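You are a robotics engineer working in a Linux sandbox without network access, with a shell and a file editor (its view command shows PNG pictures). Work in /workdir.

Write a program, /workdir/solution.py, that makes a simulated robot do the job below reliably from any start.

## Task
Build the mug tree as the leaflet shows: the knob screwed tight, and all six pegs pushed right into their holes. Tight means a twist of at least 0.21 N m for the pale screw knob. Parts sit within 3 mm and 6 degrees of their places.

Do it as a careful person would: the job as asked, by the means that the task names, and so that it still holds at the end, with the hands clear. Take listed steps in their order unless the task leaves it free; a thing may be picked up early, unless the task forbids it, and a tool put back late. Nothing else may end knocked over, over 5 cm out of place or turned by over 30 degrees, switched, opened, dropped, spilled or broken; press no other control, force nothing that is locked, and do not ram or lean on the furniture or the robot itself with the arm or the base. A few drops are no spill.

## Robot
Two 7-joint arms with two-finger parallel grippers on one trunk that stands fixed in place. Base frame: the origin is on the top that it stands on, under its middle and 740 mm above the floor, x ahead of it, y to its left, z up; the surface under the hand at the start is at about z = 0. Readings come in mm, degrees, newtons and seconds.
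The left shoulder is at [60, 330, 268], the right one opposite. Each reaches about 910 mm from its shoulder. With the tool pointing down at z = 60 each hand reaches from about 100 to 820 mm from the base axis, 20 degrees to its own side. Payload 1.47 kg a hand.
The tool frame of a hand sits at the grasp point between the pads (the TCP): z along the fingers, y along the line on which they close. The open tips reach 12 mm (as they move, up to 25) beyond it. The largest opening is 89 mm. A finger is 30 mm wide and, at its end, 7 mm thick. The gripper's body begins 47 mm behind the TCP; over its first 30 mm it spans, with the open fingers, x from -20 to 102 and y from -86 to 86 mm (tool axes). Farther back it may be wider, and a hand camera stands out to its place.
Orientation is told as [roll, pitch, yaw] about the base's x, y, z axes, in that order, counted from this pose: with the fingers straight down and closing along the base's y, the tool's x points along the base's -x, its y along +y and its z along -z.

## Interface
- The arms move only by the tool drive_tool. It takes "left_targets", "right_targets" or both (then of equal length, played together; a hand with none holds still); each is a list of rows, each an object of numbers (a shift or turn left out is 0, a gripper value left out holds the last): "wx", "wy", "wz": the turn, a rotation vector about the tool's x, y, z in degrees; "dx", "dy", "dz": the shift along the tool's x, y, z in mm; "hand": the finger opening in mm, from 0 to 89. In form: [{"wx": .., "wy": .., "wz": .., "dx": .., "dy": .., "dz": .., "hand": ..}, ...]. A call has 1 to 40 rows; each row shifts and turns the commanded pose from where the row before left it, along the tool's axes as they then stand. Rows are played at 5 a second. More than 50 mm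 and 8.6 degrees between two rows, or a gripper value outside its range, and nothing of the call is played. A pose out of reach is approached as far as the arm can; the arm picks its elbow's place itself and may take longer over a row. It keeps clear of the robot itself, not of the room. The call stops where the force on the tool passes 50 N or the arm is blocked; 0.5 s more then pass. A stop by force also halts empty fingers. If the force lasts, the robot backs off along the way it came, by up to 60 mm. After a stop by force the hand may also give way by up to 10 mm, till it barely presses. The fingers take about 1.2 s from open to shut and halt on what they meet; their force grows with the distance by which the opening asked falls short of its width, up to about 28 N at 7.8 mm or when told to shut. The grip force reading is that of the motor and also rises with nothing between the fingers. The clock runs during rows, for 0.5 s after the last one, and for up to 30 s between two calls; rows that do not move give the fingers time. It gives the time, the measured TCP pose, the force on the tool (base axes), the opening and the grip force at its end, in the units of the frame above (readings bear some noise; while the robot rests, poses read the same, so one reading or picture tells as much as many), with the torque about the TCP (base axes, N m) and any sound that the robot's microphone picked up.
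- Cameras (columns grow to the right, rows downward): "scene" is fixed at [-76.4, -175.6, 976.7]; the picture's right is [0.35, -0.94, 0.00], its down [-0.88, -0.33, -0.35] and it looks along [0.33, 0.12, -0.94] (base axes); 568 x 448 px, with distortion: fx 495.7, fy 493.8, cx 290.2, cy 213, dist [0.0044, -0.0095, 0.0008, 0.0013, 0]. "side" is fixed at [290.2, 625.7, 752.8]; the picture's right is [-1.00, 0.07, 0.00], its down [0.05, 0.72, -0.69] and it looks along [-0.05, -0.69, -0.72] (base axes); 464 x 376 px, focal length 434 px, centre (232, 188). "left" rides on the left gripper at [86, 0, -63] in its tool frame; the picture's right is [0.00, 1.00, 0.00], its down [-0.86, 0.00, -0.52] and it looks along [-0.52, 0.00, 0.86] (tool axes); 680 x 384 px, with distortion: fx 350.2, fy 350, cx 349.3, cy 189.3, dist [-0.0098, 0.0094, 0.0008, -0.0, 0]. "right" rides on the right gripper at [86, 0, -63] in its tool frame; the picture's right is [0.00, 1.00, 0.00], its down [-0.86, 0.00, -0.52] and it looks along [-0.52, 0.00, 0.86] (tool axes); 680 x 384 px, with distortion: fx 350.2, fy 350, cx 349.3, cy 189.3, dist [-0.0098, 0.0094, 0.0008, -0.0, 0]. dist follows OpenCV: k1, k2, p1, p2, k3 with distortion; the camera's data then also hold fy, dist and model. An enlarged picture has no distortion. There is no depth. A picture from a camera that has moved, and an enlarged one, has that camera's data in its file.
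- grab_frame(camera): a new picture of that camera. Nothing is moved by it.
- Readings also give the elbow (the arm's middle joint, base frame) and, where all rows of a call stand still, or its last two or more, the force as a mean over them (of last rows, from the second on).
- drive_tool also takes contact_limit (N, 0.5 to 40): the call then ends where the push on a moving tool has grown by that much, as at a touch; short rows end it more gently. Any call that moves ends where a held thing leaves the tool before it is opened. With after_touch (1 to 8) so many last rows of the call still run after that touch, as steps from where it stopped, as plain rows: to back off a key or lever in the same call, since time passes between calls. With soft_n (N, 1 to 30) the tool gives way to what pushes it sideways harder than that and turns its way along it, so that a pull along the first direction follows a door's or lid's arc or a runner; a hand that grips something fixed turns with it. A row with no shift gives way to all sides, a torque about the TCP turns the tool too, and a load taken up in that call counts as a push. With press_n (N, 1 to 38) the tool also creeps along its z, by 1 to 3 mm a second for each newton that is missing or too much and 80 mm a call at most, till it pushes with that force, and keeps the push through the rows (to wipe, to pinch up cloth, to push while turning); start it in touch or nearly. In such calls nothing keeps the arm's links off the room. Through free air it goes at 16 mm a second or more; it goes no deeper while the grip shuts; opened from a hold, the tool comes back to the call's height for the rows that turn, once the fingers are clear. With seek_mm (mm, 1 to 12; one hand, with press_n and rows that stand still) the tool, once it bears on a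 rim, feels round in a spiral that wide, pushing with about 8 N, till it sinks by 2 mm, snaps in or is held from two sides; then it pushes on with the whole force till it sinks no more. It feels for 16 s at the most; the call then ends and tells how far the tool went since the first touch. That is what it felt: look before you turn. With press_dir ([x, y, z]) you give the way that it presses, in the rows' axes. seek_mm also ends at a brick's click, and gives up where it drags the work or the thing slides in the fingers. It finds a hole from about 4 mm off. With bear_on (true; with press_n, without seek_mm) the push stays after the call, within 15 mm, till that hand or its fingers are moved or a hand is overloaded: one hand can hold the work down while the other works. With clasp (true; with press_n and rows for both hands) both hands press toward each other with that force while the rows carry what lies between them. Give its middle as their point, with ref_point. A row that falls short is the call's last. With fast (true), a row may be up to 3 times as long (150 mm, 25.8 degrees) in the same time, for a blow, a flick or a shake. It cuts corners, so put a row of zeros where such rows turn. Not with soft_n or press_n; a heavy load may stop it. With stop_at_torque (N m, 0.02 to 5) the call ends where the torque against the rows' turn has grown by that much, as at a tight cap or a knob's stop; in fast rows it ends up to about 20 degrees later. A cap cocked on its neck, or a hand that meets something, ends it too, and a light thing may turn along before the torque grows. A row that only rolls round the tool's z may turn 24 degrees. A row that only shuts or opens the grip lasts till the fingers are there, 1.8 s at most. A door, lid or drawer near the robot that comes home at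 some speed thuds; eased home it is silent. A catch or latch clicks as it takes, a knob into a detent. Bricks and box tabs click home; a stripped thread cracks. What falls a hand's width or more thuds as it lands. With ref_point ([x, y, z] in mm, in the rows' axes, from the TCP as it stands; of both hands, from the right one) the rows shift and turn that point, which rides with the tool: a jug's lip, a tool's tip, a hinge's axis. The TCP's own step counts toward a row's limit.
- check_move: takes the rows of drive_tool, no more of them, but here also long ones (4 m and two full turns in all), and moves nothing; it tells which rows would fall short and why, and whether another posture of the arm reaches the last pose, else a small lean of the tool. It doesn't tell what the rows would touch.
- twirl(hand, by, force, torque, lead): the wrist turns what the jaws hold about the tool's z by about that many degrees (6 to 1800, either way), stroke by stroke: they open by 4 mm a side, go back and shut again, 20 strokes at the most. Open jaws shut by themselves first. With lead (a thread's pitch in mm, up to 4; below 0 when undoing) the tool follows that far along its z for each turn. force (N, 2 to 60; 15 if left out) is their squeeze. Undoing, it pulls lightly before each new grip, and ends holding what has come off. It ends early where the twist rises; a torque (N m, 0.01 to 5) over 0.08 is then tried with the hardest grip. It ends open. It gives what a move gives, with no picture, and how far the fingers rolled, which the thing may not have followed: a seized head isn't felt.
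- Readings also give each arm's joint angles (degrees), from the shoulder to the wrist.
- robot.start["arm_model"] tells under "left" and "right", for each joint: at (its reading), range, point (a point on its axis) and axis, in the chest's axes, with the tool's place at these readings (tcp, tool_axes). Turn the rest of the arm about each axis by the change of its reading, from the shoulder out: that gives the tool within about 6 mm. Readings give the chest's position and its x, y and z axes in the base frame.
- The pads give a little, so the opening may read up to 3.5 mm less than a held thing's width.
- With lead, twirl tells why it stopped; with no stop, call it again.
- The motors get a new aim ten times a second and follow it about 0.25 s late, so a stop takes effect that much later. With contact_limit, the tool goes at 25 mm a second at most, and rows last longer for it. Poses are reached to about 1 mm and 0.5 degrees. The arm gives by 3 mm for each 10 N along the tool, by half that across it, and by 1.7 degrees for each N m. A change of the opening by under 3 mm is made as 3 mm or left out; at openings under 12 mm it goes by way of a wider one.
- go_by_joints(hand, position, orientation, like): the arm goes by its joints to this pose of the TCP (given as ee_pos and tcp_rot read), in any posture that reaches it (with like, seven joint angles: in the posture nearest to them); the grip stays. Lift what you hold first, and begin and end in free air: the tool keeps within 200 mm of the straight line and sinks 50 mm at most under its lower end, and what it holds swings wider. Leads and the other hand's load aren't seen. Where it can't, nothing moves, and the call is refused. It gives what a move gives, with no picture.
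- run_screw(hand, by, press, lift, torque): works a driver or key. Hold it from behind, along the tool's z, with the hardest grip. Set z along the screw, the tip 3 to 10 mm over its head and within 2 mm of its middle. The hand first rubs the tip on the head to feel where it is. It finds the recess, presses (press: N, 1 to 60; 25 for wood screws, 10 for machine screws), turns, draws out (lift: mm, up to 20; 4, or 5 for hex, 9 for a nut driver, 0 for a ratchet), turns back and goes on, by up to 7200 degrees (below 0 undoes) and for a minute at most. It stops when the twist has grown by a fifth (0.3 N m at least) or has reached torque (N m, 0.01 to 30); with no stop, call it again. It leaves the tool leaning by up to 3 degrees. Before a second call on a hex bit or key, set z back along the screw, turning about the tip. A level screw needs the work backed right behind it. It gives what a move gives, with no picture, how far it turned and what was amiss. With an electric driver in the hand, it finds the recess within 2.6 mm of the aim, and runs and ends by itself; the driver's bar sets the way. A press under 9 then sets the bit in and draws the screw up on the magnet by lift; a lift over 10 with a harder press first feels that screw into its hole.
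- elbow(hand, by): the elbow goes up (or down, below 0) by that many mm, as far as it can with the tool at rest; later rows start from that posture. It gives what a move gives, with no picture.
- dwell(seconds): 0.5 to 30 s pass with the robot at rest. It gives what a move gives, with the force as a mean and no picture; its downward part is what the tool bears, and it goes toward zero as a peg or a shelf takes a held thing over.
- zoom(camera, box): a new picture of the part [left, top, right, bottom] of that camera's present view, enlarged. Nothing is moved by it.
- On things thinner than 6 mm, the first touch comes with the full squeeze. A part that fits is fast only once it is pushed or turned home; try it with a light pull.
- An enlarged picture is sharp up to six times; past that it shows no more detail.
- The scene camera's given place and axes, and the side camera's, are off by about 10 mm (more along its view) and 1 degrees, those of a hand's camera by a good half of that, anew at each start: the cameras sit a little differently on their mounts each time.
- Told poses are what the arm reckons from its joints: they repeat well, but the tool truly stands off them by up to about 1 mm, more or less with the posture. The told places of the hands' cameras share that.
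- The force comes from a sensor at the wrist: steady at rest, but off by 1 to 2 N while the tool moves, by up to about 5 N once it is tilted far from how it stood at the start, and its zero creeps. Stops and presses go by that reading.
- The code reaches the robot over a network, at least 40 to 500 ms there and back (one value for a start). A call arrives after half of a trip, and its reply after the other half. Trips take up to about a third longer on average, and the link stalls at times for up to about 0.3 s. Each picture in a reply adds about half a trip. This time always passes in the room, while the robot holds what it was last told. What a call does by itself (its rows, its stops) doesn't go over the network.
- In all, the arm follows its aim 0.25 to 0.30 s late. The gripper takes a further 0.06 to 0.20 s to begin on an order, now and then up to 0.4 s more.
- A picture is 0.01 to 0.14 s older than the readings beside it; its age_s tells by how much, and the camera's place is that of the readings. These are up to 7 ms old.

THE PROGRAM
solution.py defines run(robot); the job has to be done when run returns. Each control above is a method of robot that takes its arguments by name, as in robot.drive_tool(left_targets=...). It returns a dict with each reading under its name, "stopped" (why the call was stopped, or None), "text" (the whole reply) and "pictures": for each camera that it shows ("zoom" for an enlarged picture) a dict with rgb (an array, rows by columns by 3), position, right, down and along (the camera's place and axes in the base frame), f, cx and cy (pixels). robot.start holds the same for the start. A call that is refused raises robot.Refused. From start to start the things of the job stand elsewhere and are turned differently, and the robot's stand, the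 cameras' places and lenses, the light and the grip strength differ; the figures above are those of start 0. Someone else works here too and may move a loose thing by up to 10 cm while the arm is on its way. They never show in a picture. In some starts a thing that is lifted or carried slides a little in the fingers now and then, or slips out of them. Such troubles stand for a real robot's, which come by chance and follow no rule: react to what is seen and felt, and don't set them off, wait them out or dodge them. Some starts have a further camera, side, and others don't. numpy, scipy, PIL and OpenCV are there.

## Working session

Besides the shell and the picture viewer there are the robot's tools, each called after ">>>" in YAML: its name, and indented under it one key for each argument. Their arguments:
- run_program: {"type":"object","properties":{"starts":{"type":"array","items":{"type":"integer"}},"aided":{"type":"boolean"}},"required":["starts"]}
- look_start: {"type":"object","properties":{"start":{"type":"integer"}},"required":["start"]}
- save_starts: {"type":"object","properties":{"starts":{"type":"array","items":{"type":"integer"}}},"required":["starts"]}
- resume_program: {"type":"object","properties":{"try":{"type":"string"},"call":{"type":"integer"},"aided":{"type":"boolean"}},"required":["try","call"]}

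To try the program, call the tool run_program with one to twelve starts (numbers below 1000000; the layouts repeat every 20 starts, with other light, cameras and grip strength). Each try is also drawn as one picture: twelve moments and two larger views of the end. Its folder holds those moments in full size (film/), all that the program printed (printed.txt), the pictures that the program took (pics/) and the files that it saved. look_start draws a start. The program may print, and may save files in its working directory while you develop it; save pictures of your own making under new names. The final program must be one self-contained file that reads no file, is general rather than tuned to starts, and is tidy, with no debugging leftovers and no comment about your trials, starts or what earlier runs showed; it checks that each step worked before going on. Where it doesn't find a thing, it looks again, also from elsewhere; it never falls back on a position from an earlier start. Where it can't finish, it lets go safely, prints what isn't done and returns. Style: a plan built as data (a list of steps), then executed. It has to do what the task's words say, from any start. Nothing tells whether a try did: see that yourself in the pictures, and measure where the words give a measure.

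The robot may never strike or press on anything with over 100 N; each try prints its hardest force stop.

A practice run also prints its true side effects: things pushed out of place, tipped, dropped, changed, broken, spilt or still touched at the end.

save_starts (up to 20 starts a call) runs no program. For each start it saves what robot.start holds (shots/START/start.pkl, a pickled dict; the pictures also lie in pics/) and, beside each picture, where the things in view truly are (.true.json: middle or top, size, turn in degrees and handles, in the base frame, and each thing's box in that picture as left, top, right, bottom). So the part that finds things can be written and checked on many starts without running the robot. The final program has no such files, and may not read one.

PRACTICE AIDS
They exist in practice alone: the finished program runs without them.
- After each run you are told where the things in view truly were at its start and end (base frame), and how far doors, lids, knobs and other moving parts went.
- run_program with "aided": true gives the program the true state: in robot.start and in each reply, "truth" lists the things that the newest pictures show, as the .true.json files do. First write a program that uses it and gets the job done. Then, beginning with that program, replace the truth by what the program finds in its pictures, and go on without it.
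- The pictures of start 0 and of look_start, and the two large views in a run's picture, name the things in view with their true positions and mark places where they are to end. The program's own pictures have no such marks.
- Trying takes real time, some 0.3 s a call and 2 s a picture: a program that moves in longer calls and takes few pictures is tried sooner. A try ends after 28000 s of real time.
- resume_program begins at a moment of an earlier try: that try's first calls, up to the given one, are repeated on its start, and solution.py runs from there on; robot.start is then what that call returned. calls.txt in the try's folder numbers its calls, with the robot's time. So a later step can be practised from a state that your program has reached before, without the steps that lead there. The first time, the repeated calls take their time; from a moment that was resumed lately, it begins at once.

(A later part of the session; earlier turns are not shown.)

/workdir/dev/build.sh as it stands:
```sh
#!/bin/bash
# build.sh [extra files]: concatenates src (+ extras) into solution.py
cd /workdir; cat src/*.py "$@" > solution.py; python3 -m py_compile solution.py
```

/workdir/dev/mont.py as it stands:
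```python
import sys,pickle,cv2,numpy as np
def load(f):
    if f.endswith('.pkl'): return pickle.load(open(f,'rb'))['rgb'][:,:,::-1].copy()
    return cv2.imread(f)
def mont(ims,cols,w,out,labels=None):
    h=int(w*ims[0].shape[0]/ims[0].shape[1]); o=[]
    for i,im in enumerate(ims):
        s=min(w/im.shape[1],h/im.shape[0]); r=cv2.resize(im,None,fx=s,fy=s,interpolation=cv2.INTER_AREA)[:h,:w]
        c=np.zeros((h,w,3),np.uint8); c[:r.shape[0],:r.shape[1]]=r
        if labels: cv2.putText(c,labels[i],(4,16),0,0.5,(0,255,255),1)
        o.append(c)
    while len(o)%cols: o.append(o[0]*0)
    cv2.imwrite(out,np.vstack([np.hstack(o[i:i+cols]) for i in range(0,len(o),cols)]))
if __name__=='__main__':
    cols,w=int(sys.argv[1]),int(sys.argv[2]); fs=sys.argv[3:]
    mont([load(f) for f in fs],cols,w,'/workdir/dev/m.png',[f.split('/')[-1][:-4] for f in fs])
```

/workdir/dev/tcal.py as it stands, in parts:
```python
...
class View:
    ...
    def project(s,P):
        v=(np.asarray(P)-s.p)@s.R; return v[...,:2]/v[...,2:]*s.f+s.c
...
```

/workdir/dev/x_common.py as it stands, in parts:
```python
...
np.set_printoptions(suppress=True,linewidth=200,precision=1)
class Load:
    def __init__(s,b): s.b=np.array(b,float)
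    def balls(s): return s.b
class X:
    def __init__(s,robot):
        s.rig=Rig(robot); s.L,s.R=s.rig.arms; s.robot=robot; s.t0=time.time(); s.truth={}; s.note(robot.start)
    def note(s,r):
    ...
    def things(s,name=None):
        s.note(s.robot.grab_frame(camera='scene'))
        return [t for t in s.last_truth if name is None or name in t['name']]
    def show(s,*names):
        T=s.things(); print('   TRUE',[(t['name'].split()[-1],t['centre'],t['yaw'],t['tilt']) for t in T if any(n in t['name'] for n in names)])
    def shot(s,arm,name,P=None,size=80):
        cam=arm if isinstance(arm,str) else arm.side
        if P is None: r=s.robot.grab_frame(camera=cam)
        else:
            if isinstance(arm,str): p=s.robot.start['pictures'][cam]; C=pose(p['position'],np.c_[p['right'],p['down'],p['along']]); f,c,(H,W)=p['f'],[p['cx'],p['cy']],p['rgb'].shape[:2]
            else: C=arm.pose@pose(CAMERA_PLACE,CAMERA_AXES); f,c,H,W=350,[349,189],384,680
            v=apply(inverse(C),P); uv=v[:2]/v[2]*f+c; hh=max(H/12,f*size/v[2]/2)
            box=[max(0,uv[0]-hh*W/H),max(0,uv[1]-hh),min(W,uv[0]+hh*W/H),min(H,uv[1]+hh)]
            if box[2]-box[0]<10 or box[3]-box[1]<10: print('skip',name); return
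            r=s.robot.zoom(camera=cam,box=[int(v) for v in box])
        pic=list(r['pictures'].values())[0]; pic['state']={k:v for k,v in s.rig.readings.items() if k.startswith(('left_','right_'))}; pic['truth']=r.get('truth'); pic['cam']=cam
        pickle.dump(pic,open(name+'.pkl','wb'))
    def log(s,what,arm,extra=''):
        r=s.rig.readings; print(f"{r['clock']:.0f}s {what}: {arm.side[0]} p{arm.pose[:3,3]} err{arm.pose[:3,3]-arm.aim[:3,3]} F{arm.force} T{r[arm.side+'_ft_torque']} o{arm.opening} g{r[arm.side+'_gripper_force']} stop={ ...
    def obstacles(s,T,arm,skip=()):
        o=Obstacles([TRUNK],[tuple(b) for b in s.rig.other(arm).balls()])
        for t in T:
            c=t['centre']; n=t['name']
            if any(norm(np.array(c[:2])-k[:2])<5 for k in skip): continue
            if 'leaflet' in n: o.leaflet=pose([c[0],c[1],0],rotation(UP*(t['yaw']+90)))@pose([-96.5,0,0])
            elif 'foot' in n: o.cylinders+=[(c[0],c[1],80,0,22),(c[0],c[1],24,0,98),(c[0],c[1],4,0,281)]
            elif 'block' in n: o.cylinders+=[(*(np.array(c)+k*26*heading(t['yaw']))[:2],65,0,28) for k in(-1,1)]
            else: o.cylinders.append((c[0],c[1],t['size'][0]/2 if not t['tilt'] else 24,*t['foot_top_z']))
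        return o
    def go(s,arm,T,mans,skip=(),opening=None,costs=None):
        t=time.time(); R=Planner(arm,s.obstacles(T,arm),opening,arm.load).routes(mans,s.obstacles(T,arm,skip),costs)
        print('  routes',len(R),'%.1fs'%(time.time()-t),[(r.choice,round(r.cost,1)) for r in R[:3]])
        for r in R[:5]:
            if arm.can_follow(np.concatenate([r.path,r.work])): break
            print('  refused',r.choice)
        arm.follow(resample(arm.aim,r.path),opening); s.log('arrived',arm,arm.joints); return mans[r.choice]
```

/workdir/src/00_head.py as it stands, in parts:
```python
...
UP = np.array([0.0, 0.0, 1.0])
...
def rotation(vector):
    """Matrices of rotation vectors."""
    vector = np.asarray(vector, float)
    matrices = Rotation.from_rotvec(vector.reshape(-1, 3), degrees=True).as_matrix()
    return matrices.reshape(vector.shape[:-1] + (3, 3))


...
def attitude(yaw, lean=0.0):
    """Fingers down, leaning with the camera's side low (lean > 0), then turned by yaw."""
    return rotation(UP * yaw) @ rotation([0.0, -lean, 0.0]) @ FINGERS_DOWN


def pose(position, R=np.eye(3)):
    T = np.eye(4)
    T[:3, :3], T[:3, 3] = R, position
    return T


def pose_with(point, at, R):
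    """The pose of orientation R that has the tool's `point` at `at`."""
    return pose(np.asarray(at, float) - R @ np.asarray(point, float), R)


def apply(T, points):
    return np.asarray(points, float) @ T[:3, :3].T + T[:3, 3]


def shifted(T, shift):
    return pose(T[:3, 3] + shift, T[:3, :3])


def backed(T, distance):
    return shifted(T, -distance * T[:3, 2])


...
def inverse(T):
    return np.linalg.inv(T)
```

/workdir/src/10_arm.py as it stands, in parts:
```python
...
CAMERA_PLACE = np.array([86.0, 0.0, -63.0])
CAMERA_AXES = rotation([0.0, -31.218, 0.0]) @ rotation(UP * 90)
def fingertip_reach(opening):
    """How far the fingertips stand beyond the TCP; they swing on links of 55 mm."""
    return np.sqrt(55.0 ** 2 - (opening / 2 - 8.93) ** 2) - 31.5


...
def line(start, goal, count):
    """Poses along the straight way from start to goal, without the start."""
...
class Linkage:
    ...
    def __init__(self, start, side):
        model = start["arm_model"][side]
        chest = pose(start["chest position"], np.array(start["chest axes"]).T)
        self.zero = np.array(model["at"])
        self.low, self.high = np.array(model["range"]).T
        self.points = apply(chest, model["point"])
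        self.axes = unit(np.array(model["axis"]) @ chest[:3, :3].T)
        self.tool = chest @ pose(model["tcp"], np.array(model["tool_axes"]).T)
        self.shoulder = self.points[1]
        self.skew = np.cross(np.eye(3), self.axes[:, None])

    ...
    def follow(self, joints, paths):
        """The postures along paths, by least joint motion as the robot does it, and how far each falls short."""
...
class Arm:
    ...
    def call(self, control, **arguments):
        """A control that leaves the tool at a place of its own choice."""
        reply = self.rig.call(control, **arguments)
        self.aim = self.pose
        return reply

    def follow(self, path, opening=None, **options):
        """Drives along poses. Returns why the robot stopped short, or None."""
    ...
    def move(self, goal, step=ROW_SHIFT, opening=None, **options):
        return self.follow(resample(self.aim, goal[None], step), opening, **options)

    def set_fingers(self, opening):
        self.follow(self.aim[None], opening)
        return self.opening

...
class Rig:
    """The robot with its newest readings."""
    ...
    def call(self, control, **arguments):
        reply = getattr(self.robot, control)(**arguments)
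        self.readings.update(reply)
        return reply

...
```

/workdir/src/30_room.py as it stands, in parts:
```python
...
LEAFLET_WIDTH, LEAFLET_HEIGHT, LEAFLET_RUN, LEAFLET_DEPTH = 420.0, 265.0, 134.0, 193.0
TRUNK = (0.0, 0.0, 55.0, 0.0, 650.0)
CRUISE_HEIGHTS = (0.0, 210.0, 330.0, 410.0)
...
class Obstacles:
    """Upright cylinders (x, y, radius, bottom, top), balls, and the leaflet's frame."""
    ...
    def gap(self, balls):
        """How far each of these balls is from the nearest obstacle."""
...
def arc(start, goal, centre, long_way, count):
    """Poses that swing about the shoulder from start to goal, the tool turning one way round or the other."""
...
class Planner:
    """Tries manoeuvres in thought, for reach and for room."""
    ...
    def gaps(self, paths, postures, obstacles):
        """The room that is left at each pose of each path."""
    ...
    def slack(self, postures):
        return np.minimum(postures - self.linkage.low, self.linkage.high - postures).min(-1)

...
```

View /workdir/dev/m.png

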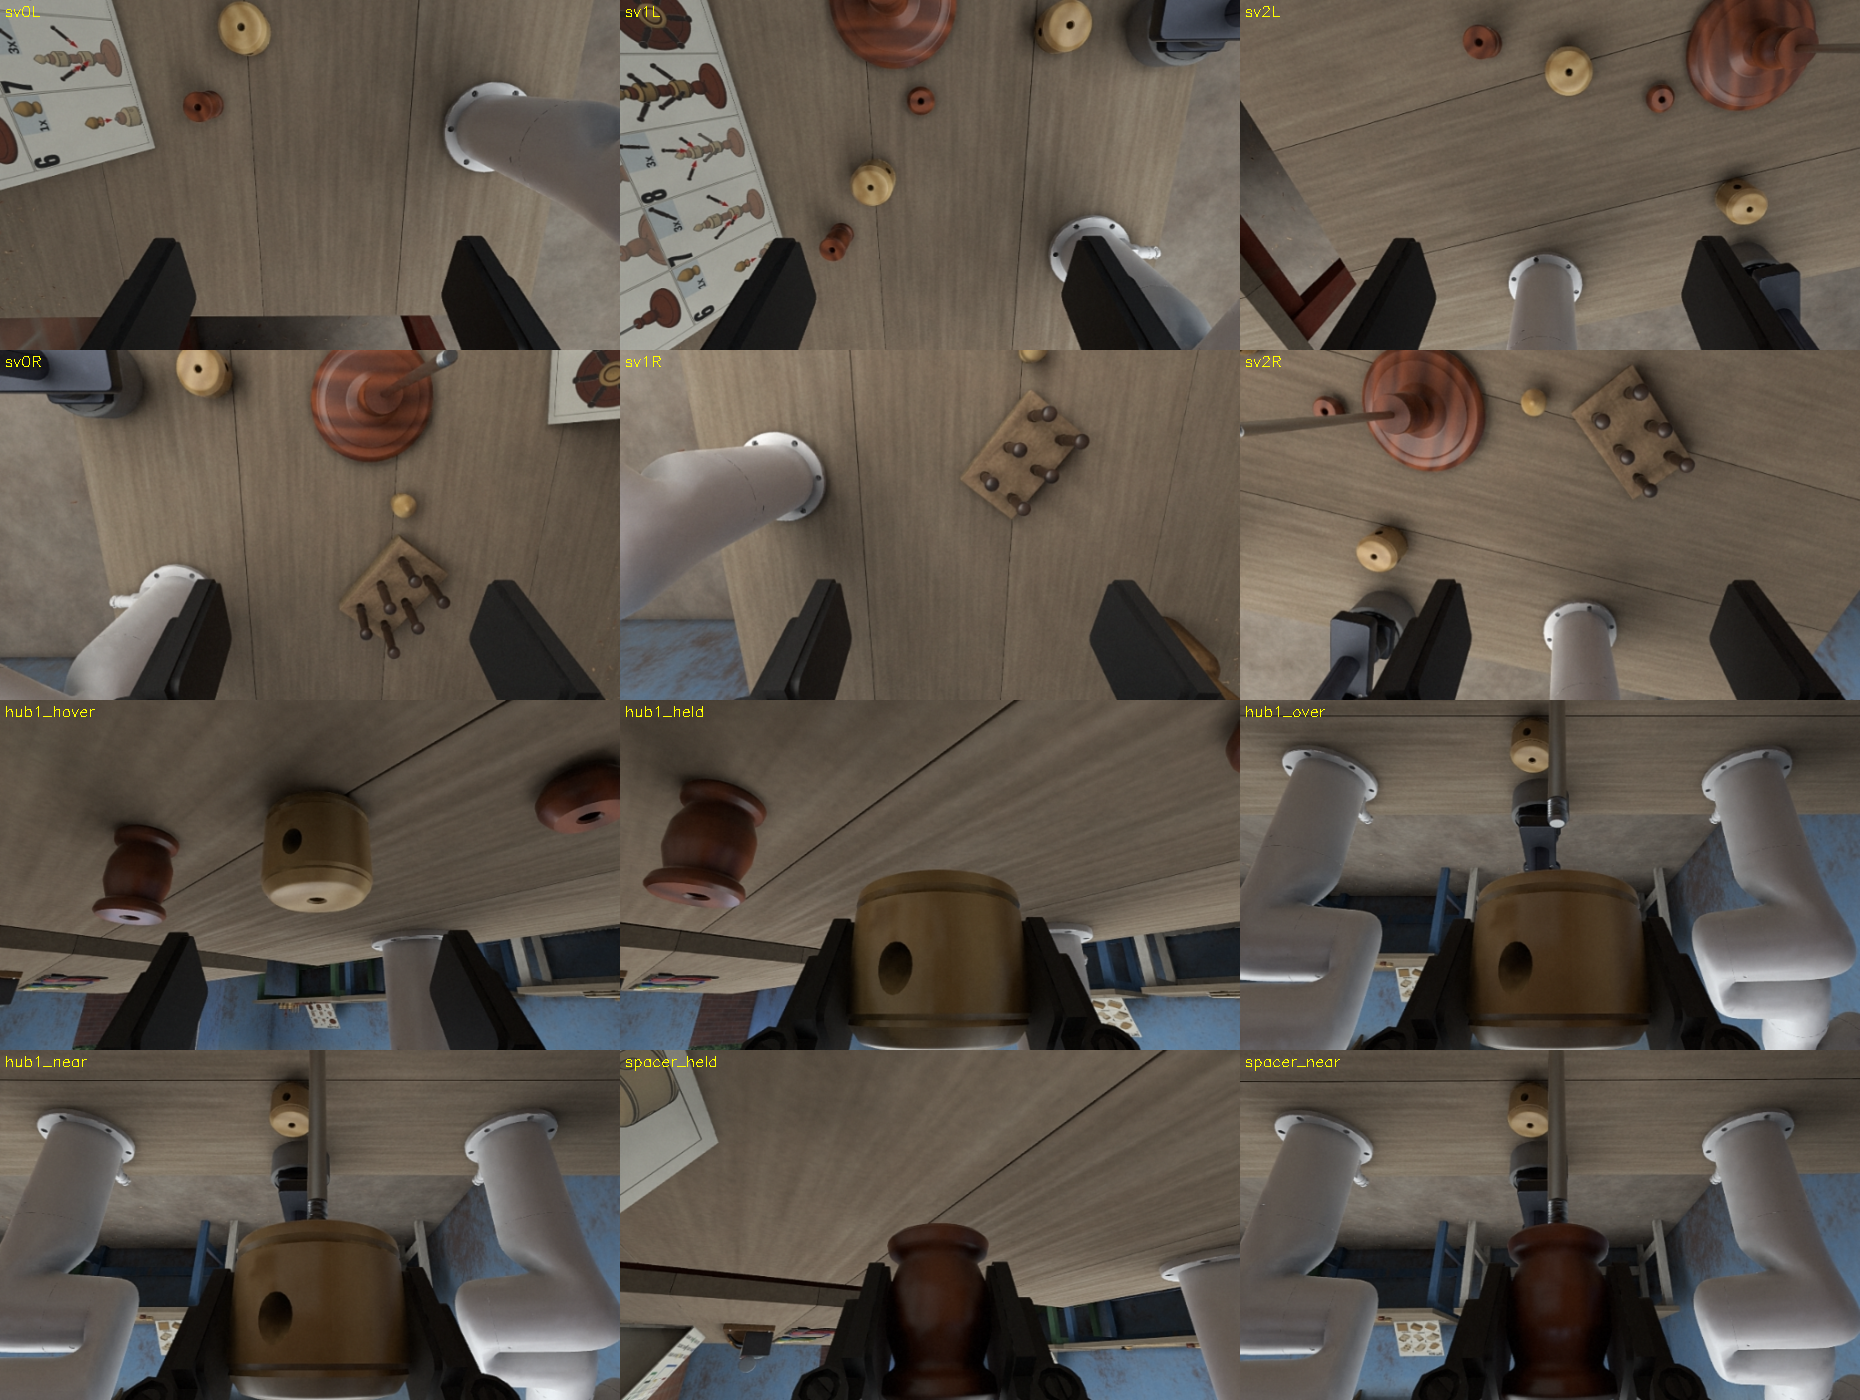

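```bash
cd /workdir && cat > dev/off.py <<'EOF'
import sys,pickle,glob,json,time
sys.path.insert(0,'/workdir/dev')
def lib(*extra):
    g={'__name__':'lib'}; import types; m=types.ModuleType('lib'); sys.modules['lib']=m
    src=''.join(open(f).read() for f in sorted(glob.glob('/workdir/src/*.py'))+list(extra))
    open('/tmp/lib_src.py','w').write(src)
    exec(compile(src,'/tmp/lib_src.py','exec'),m.__dict__); return m
class Fake:
    class Refused(Exception): pass
    def __init__(s,n): s.start=pickle.load(open(f'/workdir/shots/{n}/start.pkl','rb'))
def P(f): return pickle.load(open(f,'rb'))
EOF
cat > /tmp/t.py <<'EOF'
import sys; sys.path.insert(0,'/workdir/dev')
from off import *
lib('/workdir/dev/x_common.py'); from lib import *
x=X(Fake(1)); p=P('runs/006_start1/spacer_done.pkl'); x.rig.readings.update(p['state']); L,R=x.L,x.R
for a in (L,R): a.aim=a.pose
T=P('runs/006_start1/hand_scene.pkl')['truth']; print([t['name'] for t in T])
T=json.load(open('shots/1/pics/000_scene.true.json'))['things']
c=np.array([143,4,0.]); tip=fingertip_reach(58)
G=[pose_with([0,0,tip],c+UP*20,attitude(yaw,0)) for yaw in range(0,360,15)]
pl=Planner(L,x.obstacles(T,L),82)
near=x.obstacles(T,L,[c])
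for g,yaw in zip(G,range(0,360,15)):
    over=shifted(g,UP*300); way=np.concatenate([line(L.aim,shifted(L.aim,UP*100),4),arc(shifted(L.aim,UP*100),over,L.linkage.shoulder,False,22),line(over,g,8)])[None]
    q,short=L.linkage.follow(L.joints,way)
    print(yaw,short.max().round(1),pl.slack(q).min().round(),q[0,-1],pl.gaps(way,q,near)[0,[0,3,10,20,25,28,31,33]])
print(L.linkage.balls(q[0,-1:]))
EOF
python3 /tmp/t.py
```

```text
['mug tree foot', 'pale peg hub', 'dark mug peg', 'dark mug peg', 'dark mug peg', 'pale peg hub', 'dark mug peg', 'dark mug peg', 'dark mug peg', 'long red spacer', 'short red collar', 'pale screw knob', 'peg block', 'mug tree leaflet']
0 141.7 0.0 [ -12.3 -113.9   82.7  148.9   96.8  114.   175. ] [ 46.6  73.8  48.6  -2.6 -85.2 -92.5 -60.7 -57.8]
15 0.1 25.0 [ 38.3  -2.3  38.1 156.4   3.3  25.4 -91.7] [ 46.6  73.8  44.4  19.4 -16.4 -16.4 -16.4 -16.4]
30 0.2 25.0 [ 36.3  -2.3  40.1 156.4   3.5  25.5 -76.8] [46.6 73.8 45.3 21.6 -0.2 -0.2 -0.2 -0.2]
45 0.2 25.0 [ 34.4  -2.4  42.  156.4   3.7  25.5 -62. ] [46.6 73.8 46.5 24.9  9.7  9.1 11.7 20.9]
60 0.2 25.0 [ 32.7  -2.5  43.7 156.4   4.   25.5 -47.2] [46.6 73.8 47.9 29.2  9.   8.3 11.  21.5]
75 0.2 25.0 [ 31.1  -2.5  45.4 156.4   4.2  25.5 -32.3] [46.6 73.8 49.5 34.   8.3  7.6 10.  10. ]
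90 0.3 25.0 [ 29.6  -2.6  47.  156.4   4.4  25.5 -17.5] [46.6 73.8 51.2 38.9  5.1  5.1  5.1  5.1]
105 0.3 25.0 [ 28.   -2.7  48.6 156.3   4.7  25.5  -2.7] [46.6 73.8 53.  43.7  7.1  6.3  8.3  8.3]
120 0.4 25.0 [ 26.3  -2.8  50.4 156.3   5.   25.5  12.1] [46.6 73.8 55.  48.   6.4  5.6  8.2 18.6]
135 0.4 25.0 [ 24.4  -2.9  52.4 156.3   5.3  25.5  26.9] [46.6 73.8 57.  51.8  5.7  4.8  7.4 22.5]
150 0.6 25.0 [ 22.2  -3.   54.6 156.3   5.7  25.5  41.5] [46.6 73.8 59.1 54.8  4.9  4.   6.5 22.2]
165 0.7 25.0 [ 19.6  -3.2  57.3 156.3   6.3  25.6  56.1] [46.6 73.8 61.3 56.9  4.   3.   5.4 21.6]
180 0.9 25.0 [ 16.6  -3.5  60.5 156.3   7.1  25.6  70.5] [46.6 73.8 63.4 58.1  2.9  1.8  4.1 20.9]
195 1.3 25.0 [ 13.   -4.   64.3 156.3   8.3  25.7  84.7] [46.6 73.8 65.6 58.4  1.7  0.5  2.6 19.8]
210 1.7 25.0 [  8.7  -4.7  68.9 156.2  10.1  25.8  98.4] [46.6 73.8 67.7 57.6  0.3 -1.   0.8 18.2]
225 2.1 25.0 [  3.8  -5.9  74.3 156.1  13.1  26.1 111.2] [46.6 73.8 66.6 55.9 -1.2 -2.7 -1.3 15.3]
240 2.2 25.0 [ -0.9  -8.2  80.  155.9  18.1  26.7 122.6] [46.6 73.8 64.4 53.2 -2.9 -4.6 -3.7 10.5]
255 1.8 26.0 [ -4.5 -11.6  84.7 155.4  25.2  28.  132.4] [46.6 73.8 62.3 49.5 -4.8 -6.7 -6.5  3.7]
270 1.1 26.0 [ -6.6 -15.9  87.9 154.8  33.1  30.  141.7] [46.6 73.8 60.1 45.  -6.9 -9.  -9.6 -3.9]
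285 0.5 22.0 [ -7.7 -20.9  89.8 153.9  40.9  33.  151.1] [ 46.6  73.8  58.   39.6  -9.1 -11.5 -12.9 -11.3]
300 0.3 9.0 [ -8.3 -26.5  90.9 153.   48.2  36.8 160.9] [ 46.6  73.8  55.9  33.4 -11.5 -14.1 -16.3 -17.9]
315 17.5 0.0 [ -8.6 -39.9  91.4 151.3  61.1  47.1 167.2] [ 46.6  73.8  53.9  26.4 -15.6 -20.  -23.6 -34.9]
330 49.0 0.0 [ -9.4 -77.3  88.1 149.   81.8  80.2 172.1] [ 46.6  73.8  52.   18.7 -30.3 -46.3 -51.2 -55.9]
345 67.1 0.0 [ -12.6 -115.3   82.4  148.9   97.5  115.3  175. ] [ 46.6  73.8  50.2  10.4 -60.1 -76.2 -69.3 -57.4]
[[[  72.4   32.3  286.5   64. ]
  [  13.7   55.9  256.6   60. ]
  [ -45.    79.5  226.6   56. ]
  [-103.7  103.1  196.6   54. ]
  [-162.5  126.7  166.7   58. ]
  [-190.2  220.7  149.1   72. ]
  [-105.2  257.8  189.6   62. ]
  [ -22.7  293.8  228.8   66. ]
  [  59.9  329.8  268.1   72. ]]]
```

```bash
cd /workdir && cat >> /tmp/t.py <<'EOF'
g=G[7]; over=shifted(g,UP*300); way=np.concatenate([line(L.aim,shifted(L.aim,UP*100),4),arc(shifted(L.aim,UP*100),over,L.linkage.shoulder,False,22),line(over,g,8)])[None]
q,short=L.linkage.follow(L.joints,way)
for k in (25,33):
    b=L.linkage.balls(q[0,k:k+1])[0]; print(np.c_[b,near.gap(b)]); h=np.c_[apply(way[0,k],pl.hand[:,:3]),pl.hand[:,3]]; print(near.gap(h))
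print(L.linkage.points,L.linkage.low,L.linkage.high)
EOF
python3 /tmp/t.py | tail -32;  R=runs/006_start1; python3 dev/mont.py 2 800 $R/hand_scene.pkl $R/hand_side.pkl $R/film/09_71s.png $R/film/11_75s.png
```

```text
  [-162.5  126.7  166.7   58. ]
  [-190.2  220.7  149.1   72. ]
  [-105.2  257.8  189.6   62. ]
  [ -22.7  293.8  228.8   66. ]
  [  59.9  329.8  268.1   72. ]]]
[[105.   69.7 586.5  64.    7.1]
 [ 70.1 130.2 592.2  60.   32.9]
 [ 35.3 190.6 597.8  56.   82.9]
 [  0.4 251.1 603.5  54.  142.1]
 [-34.4 311.5 609.2  58.  200.4]
 [-51.1 380.8 539.6  72.  257.2]
 [-13.4 363.5 447.3  62.  246.7]
 [ 23.2 346.6 357.7  66.  226.4]
 [ 59.9 329.8 268.1  72.  208.2]]
[104.2  94.1  67.1  44.1  40.1  30.1 125.5 127.1 129.4 125.  127.4 125.  135.8  98.3  68.6  37.7  40.8  45.   32.8  37.5  22.3   8.3  36.2  33.6]
[[119.9  76.3 286.5  64.   23.1]
 [110.7 105.  349.7  60.   37.6]
 [101.6 133.7 412.9  56.   56.9]
 [ 92.4 162.4 476.1  54.   77.9]
 [ 83.3 191.1 539.3  58.   95.5]
 [ 60.  285.1 562.4  72.  164.4]
 [ 59.9 300.3 462.4  62.  189.2]
 [ 59.9 315.1 365.2  66.  199.7]
 [ 59.9 329.8 268.1  72.  208.2]]
[104.2  94.1  67.1  44.1  40.1  30.1  67.1  67.1  67.1  90.9  84.1  82.5  82.6  98.3  68.6  37.7  40.8  45.   32.8  37.5  22.3   8.3  36.2  33.6]
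[[ 59.9 329.8 268.1]
 [ 59.9 329.8 268.1]
 [  5.2 392.6 549.1]
 [ 45.4 362.  563.7]
 [320.4 144.2 549.3]
 [320.4 144.2 549.3]
 [379.5  96.4 452.3]] [-175. -116. -175.   -3. -175.  -95. -175.] [175. 118. 175. 181. 175. 178. 175.]
```

View /workdir/dev/m.png

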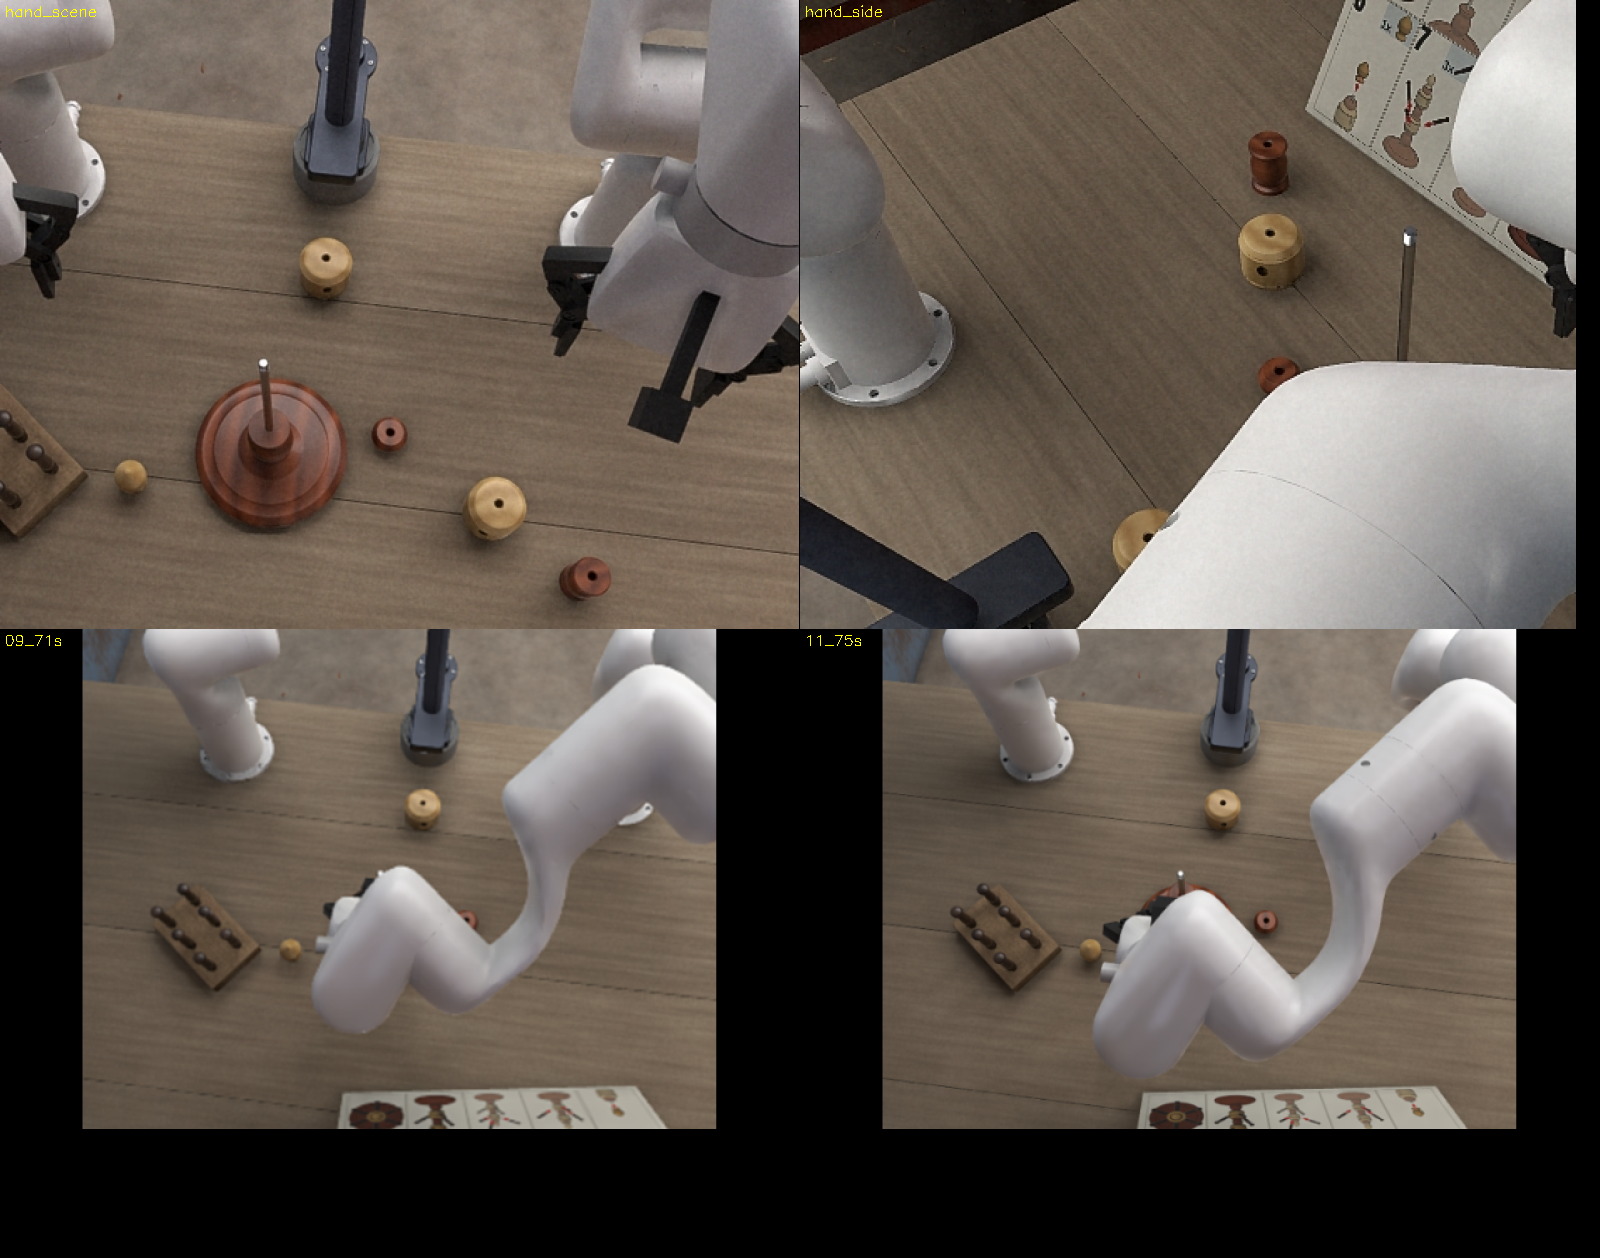

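```bash
cd /workdir && cat > /tmp/t2.py <<'EOF'
import sys; sys.path.insert(0,'/workdir/dev')
from tcal import *
from mont import mont
ims=[]
for s in range(20):
    st=pickle.load(open(f'shots/{s}/start.pkl','rb'))
    for c in st['pictures']:
        if c in('left','right'): continue
        v=View(st['pictures'][c])
        if abs(v.p[1])>330:
            x,z=np.meshgrid(np.arange(-350,200,1.),np.arange(600,-50,-1.))
            uv=v.project(np.stack([x,0*x,z],-1)).astype(np.float32); im=cv2.remap(v.rgb,uv[...,0],uv[...,1],cv2.INTER_CUBIC)[:,:,::-1].copy()
            if (im[300:500,200:400].sum(2)>0).mean()<.6: continue
            for k in range(-300,200,100): cv2.line(im,(k+350,0),(k+350,650),(0,255,0),1)
            for k in range(0,600,100): cv2.line(im,(0,600-k),(550,600-k),(0,255,0),1)
            ims.append(im); print(s,c,v.p)
mont(ims[:8],4,440,'dev/m.png')
EOF
python3 /tmp/t2.py
```

```text
0 side [290.2 625.7 752.8]
1 side [  11.4 -432.   850.2]
2 side [608.  749.9 609.4]
3 side [-116.1 1142.3  631.8]
6 scene [ 113.2 -388.5 1184.8]
6 side [ 494.4 -821.6  977.5]
9 side [  13.2 -518.4  879.6]
10 side [704.3 705.9 658.2]
11 side [630.5 493.4 822.1]
12 side [ 244.4 -867.   532.4]
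13 scene [ 349.1  392.  1061. ]
14 side [581.9 869.  702. ]
18 side [667.8 703.6 622.3]
19 side [755.6 370.1 839.4]
```

View /workdir/dev/m.png

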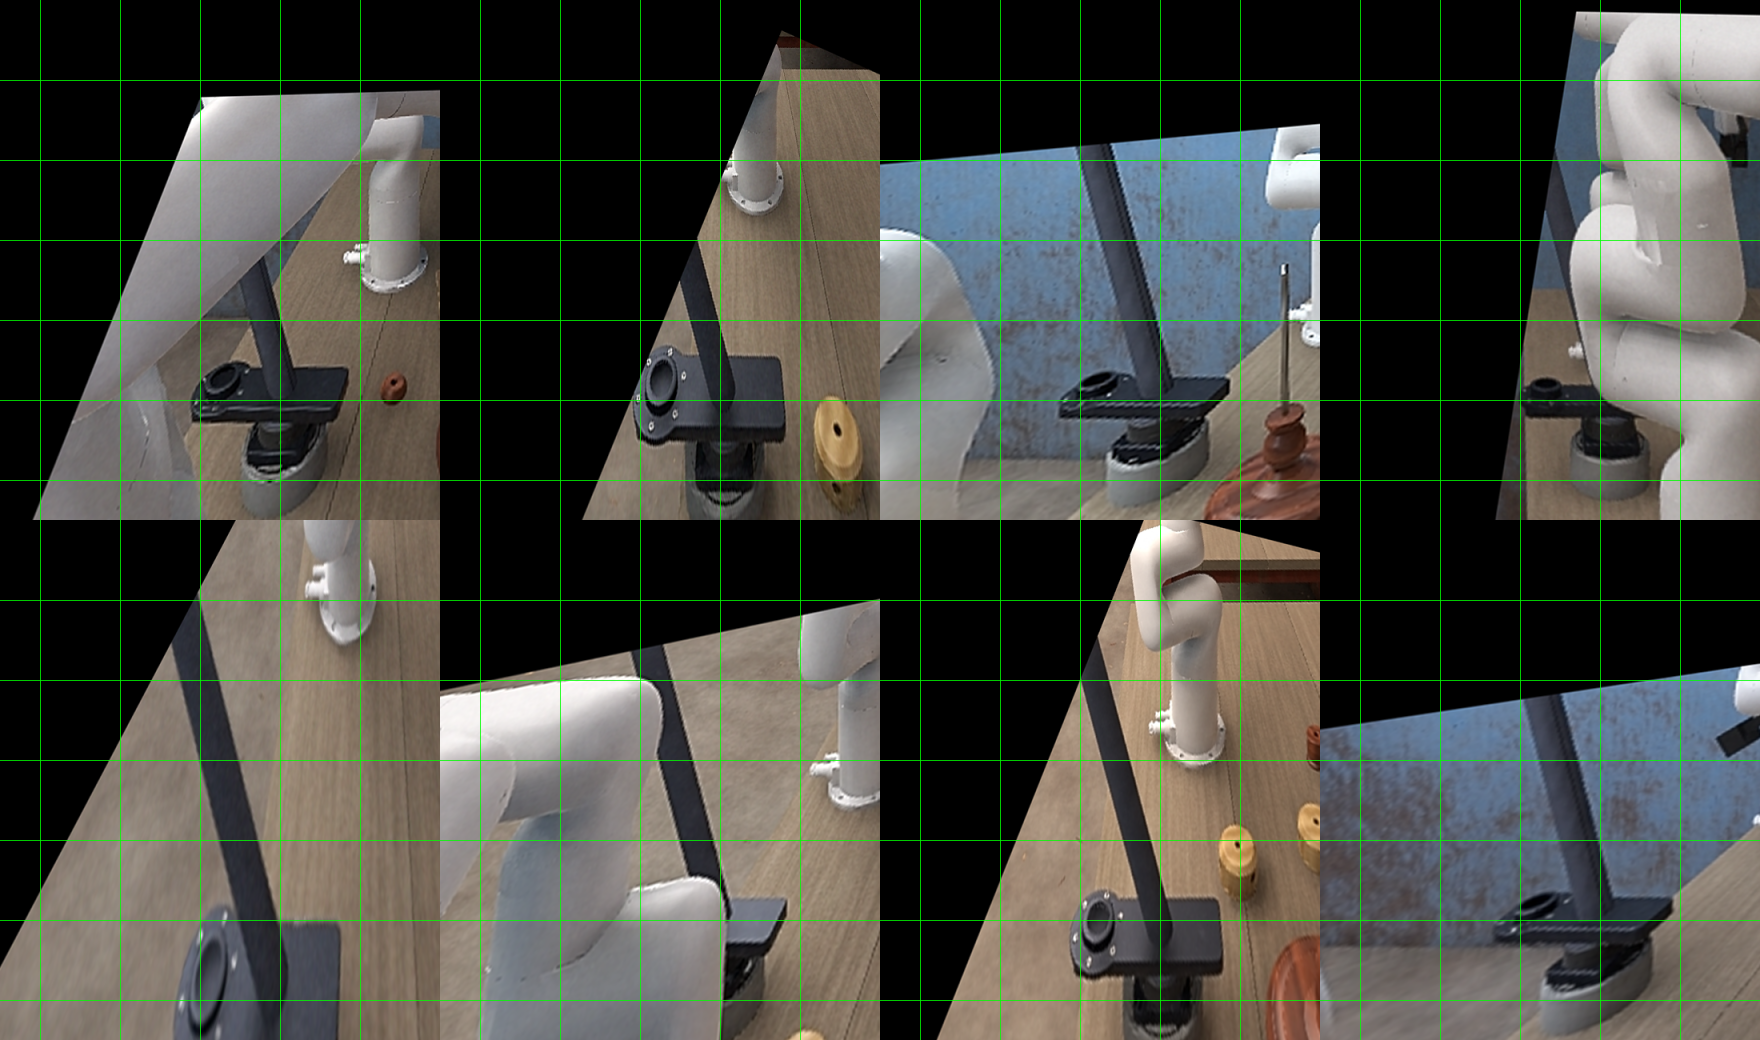

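```bash
cd /workdir && python3 - <<'EOF'
import re,pickle
s=open('src/30_room.py').read()
s=s.replace("TRUNK = (0.0, 0.0, 55.0, 0.0, 650.0)","""TRUNK = [(0, 0, 54, 0, 115), (45, 0, 42, 70, 115), (-75, 0, 45, 70, 115), (-25, 0, 40, 100, 250),
         (-65, 0, 42, 250, 400), (-110, 0, 45, 400, 560), (-150, 0, 45, 560, 720)]""")
open('src/30_room.py','w').write(s)
s=open('dev/x_common.py').read()
s=s.replace("Obstacles([TRUNK],","Obstacles(list(TRUNK),")
st=pickle.load(open('shots/1/start.pkl','rb'))
s=s.replace("        s.rig=Rig(robot);","        print(list(robot.start.keys())); robot.start.setdefault('arm_model',ARM1)\n        s.rig=Rig(robot);")
s=s.replace("class Load:","ARM1=%r\nclass Load:"%st['arm_model'])
s=s.replace("p=s.robot.start['pictures'][cam];","p=s.robot.grab_frame(camera=cam)['pictures'][cam];")
open('dev/x_common.py','w').write(s)
EOF
cat > dev/x2.py <<'EOF'
def run(robot):
    x=X(robot); L,R=x.L,x.R
    T=x.things()
    foot=[t for t in T if 'foot' in t['name']][0]['centre']; hubs=sorted([t for t in T if 'hub' in t['name']],key=lambda t:-t['centre'][2])
    seat=200; hub1yaw=hubs[0]['yaw']; f=np.array([*foot[:2],0.])
    knob=[t for t in T if 'knob' in t['name']][0]; k=np.array([*knob['centre'][:2],0.])
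    for name,t,lean,h,w in (('hub2',hubs[1],0,50,58),('collar',[t for t in T if 'collar' in t['name']][0],0,20,37)):
        c=np.array([*t['centre'][:2],0.]); tip=fingertip_reach(w)
        pt,z=([0,0,tip],max(3,h-30))
        G=[pose_with(pt,c+UP*z,attitude(yaw,lean)) for yaw in range(0,360,15)]
        m=x.go(L,T,[[backed(g,75),g,shifted(g,UP*40)] for g in G],[c],w+24)
        x.shot(L,name+'_hover')
        L.move(m[1],contact_limit=6); x.log('down',L); L.set_fingers(0); x.log('shut',L)
        inhand=inverse(L.pose)@pose(c); L.move(shifted(L.aim,UP*60)); x.shot(L,name+'_held')
        L.load=Load([(*apply(inhand,UP*h/2),w/2+3)]); T=[u for u in T if u is not t]
        yaws=range(0,360,15)
        if name=='hub2': base=hub1yaw+60-t['yaw']; yaws=[base+k*120 for k in range(3)]
        P=[pose(f+UP*311,rotation(UP*y))@inverse(inhand) for y in yaws]
        m=x.go(L,T,[[p,shifted(p,UP*(seat-311))] for p in P],[f])
        L.move(shifted(m[0],-UP*24)); x.shot(L,name+'_near')
        st=L.move(shifted(m[0],-UP*50),contact_limit=4); x.log('enter',L,(L.pose@inhand)[:3,3])
        if st and (L.pose@inhand)[2,3]>275:
            L.call('drive_tool',left_targets=[dict(dx=0)]*2,press_n=5,seek_mm=4); x.log('seek',L,(L.pose@inhand)[:3,3])
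        L.move(shifted(L.aim,UP*(seat-4-(L.aim@inhand)[2,3])),contact_limit=8); x.log('seat',L,(L.pose@inhand)[:3,3])
        L.set_fingers(w+20); L.load=None; L.move(backed(L.aim,90 if name=='hub2' else 50)); x.shot(L,name+'_done'); x.show('foot','hub','spacer','collar')
        T.append(dict(name=name,centre=[*foot[:2],0],size=[w],tilt=0,foot_top_z=[seat,seat+h])); seat+=h
    x.go(L,T,[[pose([300,300,350],attitude(90))]*2])
    def lookat(P,d,yaw,lean):
        Rr=attitude(yaw,lean); return pose_with(CAMERA_PLACE+d*CAMERA_AXES[:,2]-CAMERA_AXES[:,1]*d*.25,P,Rr)
    x.go(R,T,[[lookat(k+UP*24,200,yaw,38)]*2 for yaw in range(0,360,15)]); x.shot(R,'knob_side',k+UP*24,60); x.shot(R,'knob_sidew')
    tip=fingertip_reach(31)
    G=[pose_with([0,0,tip],k+UP*12,attitude(yaw,0)) for yaw in range(0,360,15)]
    m=x.go(R,T,[[backed(g,75),g,shifted(g,UP*40)] for g in G],[k],55); x.shot(R,'knob_hover')
    R.move(m[1],contact_limit=6); x.log('down',R); R.set_fingers(0); x.log('shut',R)
    inhand=inverse(R.pose)@pose(k); R.move(shifted(R.aim,UP*60)); x.shot(R,'knob_held')
    R.load=Load([(*apply(inhand,UP*24),18)]); T=[u for u in T if u is not knob]
    P=[pose(f+UP*311,rotation(UP*y))@inverse(inhand) for y in range(0,360,15)]
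    m=x.go(R,T,[[p,shifted(p,UP*(270-311))] for p in P],[f])
    R.move(shifted(m[0],-UP*24)); x.shot(R,'knob_near')
    st=R.move(shifted(m[0],-UP*45),contact_limit=4); x.log('enter',R,(R.pose@inhand)[:3,3]); x.show('foot','knob'); x.shot(R,'knob_on')
    R.call('twirl',hand='right',by=360,lead=1.25); x.log('twirl',R,(R.pose@inhand)[:3,3]); x.show('foot','knob')
EOF
dev/build.sh dev/x_common.py dev/x2.py
```

```text
(no output)
```

>>> resume_program:
  try: "006_start1"
  call: 54
  aided: true

```text
start 1: the program ran to its end; ended at 192 s after 58 calls; force stops 0; side effects: none; picture: runs/007_start1/film.png
truly, at the start (base frame, mm): mug tree foot middle [354.0, -30.0, 141.0], turned 1.0 degrees; pale peg hub middle [143.0, 4.0, 25.0], turned 130.0 degrees; dark mug peg middle [405.0, -249.0, 56.0], turned 53.0 degrees; dark mug peg middle [376.0, -287.0, 56.0], turned 53.0 degrees; dark mug peg middle [347.0, -325.0, 56.0], turned 53.0 degrees; pale peg hub middle [390.0, 203.0, 25.0], turned -22.0 degrees; dark mug peg middle [443.0, -278.0, 56.0], turned 53.0 degrees; dark mug peg middle [414.0, -316.0, 56.0], turned 53.0 degrees; dark mug peg middle [385.0, -354.0, 56.0], turned 53.0 degrees; long red spacer middle [450.0, 296.0, 26.0], turned -23.0 degrees; short red collar middle [322.0, 92.0, 10.0], turned -135.0 degrees; pale screw knob middle [402.0, -168.0, 24.0], turned 110.0 degrees; peg block middle [395.0, -301.0, 14.0], turned -127.0 degrees; mug tree leaflet middle [659.0, 162.0, 133.0], turned -82.0 degrees
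truly, at the end (base frame, mm): mug tree foot middle [354.0, -30.0, 141.0], turned 8.0 degrees; pale peg hub middle [354.0, -31.0, 225.0], turned 82.0 degrees; dark mug peg middle [405.0, -249.0, 56.0], turned 53.0 degrees; dark mug peg middle [376.0, -287.0, 56.0], turned 53.0 degrees; dark mug peg middle [347.0, -325.0, 56.0], turned 53.0 degrees; pale peg hub middle [354.0, -30.0, 123.0], turned 31.0 degrees; dark mug peg middle [443.0, -278.0, 56.0], turned 53.0 degrees; dark mug peg middle [414.0, -316.0, 56.0], turned 53.0 degrees; dark mug peg middle [385.0, -354.0, 56.0], turned 53.0 degrees; long red spacer middle [354.0, -31.0, 174.0], turned 42.0 degrees; short red collar middle [354.0, -31.0, 260.0], turned -150.0 degrees; pale screw knob middle [354.0, -30.0, 301.0], turned 141.0 degrees; peg block middle [395.0, -301.0, 14.0], turned -127.0 degrees; mug tree leaflet middle [659.0, 162.0, 133.0], turned -82.0 degrees
[-0.2 -0.2 -0.3] F[-0.1  0.1 -0.4] T[-0.02, -0.02, 0.0] o35.6 g28.2 stop=None [ 22.9  -3.   27.  102.1   1.7  80.8   4.4] []
141s enter: l p[353.1 -30.4 287.4] err[-0.  -0.3  0.5] F[ 0.8 -0.4 -0.1] T[0.02, -0.01, 0.01] o35.6 g27.8 stop=None [353.9 -30.4 261.5] []
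143s seat: l p[353.1 -30.5 275.7] err[0. 0. 0.] F[-0.5  1.3  5.3] T[0.12, 0.0, 0.01] o35.6 g27.7 stop=None [353.9 -30.5 249.8] []
   TRUE [('foot', [353.0, -31.0, 141.0], 8.0, 0), ('hub', [353.0, -31.0, 225.0], 84.0, 0), ('hub', [353.0, -31.0, 123.0], 31.0, 0), ('spacer', [353.0, -31.0, 174.0], 44.0, 0), ('collar', [353.0, -31.0, 260.0], -149.0, 0)]
  routes 2 0.0s [(0, 1.6), (0, 2.2)]
150s arrived: l p[300.6 300.4 351. ] err[0.6 0.4 1. ] F[ 0.2  0.  -0.1] T[0.01, 0.03, 0.0] o56.4 g0.0 stop=None [ 18.5 -46.4  -6.7 134.1  -5.   92.  -76.7] []
  routes 57 0.2s [(13, 2.1), (14, 2.1), (12, 2.2)]
154s arrived: r p[ 462.8 -151.5  145.2] err[0.2 0.3 0.2] F[ 0.1 -0.2  0.5] T[0.06, -0.06, -0.02] o88.8 g0.1 stop=None [ 40.5  33.3 -24.4  88.9  13.2  99.   -2.3] []
  routes 41 0.3s [(17, 2.6), (17, 3.4), (17, 4.4)]
158s arrived: r p[ 401.9 -168.4  110. ] err[-0.1 -0.4 -0.1] F[0.  0.1 0.2] T[-0.01, 0.0, 0.0] o54.9 g0.0 stop=None [ 47.5  -6.9 -22.4 145.5  -4.   41.  -46.8] []
162s down: r p[ 401.9 -168.8   35.1] err[-0.1 -0.8 -0. ] F[0.2 0.3 0.2] T[-0.05, 0.02, 0.0] o54.9 g0.0 stop=None  []
164s shut: r p[ 401.8 -168.8   35.2] err[-0.2 -0.8  0.1] F[-0.2  0.2  0.6] T[-0.03, -0.01, 0.01] o30.8 g28.2 stop=None  []
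  routes 51 0.3s [(2, 1.4), (1, 1.4), (0, 1.4)]
168s arrived: r p[353.9 -30.2 346. ] err[-0.3  0.6 -0.2] F[ 0.1  0.1 -0.3] T[-0.02, 0.0, 0.0] o30.8 g28.3 stop=None [ 60.2 -11.7 -12.9 109.6  -2.7  81.8 -57.1] []
171s enter: r p[354.2 -30.8 314.7] err[0. 0. 0.] F[-0.2  0.4 -0.3] T[-0.05, -0.02, 0.0] o30.8 g27.9 stop=stopped in row 1 (right hand): the force on the tool changed by as much as was asked; the commanded pose now lies on the row's line, as far along as the tool got [354.  -30.1 279.5] ["stopped in row 1 (right hand): the force on the tool changed by as much as was asked; the commanded pose now lies on the row's line, as far along as the tool got"]
   TRUE [('foot', [354.0, -30.0, 141.0], 8.0, 0), ('knob', [354.0, -30.0, 303.0], 139.0, 1)]
192s twirl: r p[353.7 -29.8 313.3] err[0. 0. 0.] F[-0.1  0.5  0.1] T[-0.08, -0.04, 0.0] o45.2 g0.0 stop=None [353.9 -30.4 278.1] ['fingers rolled: 360.0', 'strokes: 3']
   TRUE [('foot', [354.0, -30.0, 141.0], 8.0, 0), ('knob', [354.0, -30.0, 301.0], 141.0, 0)]
```

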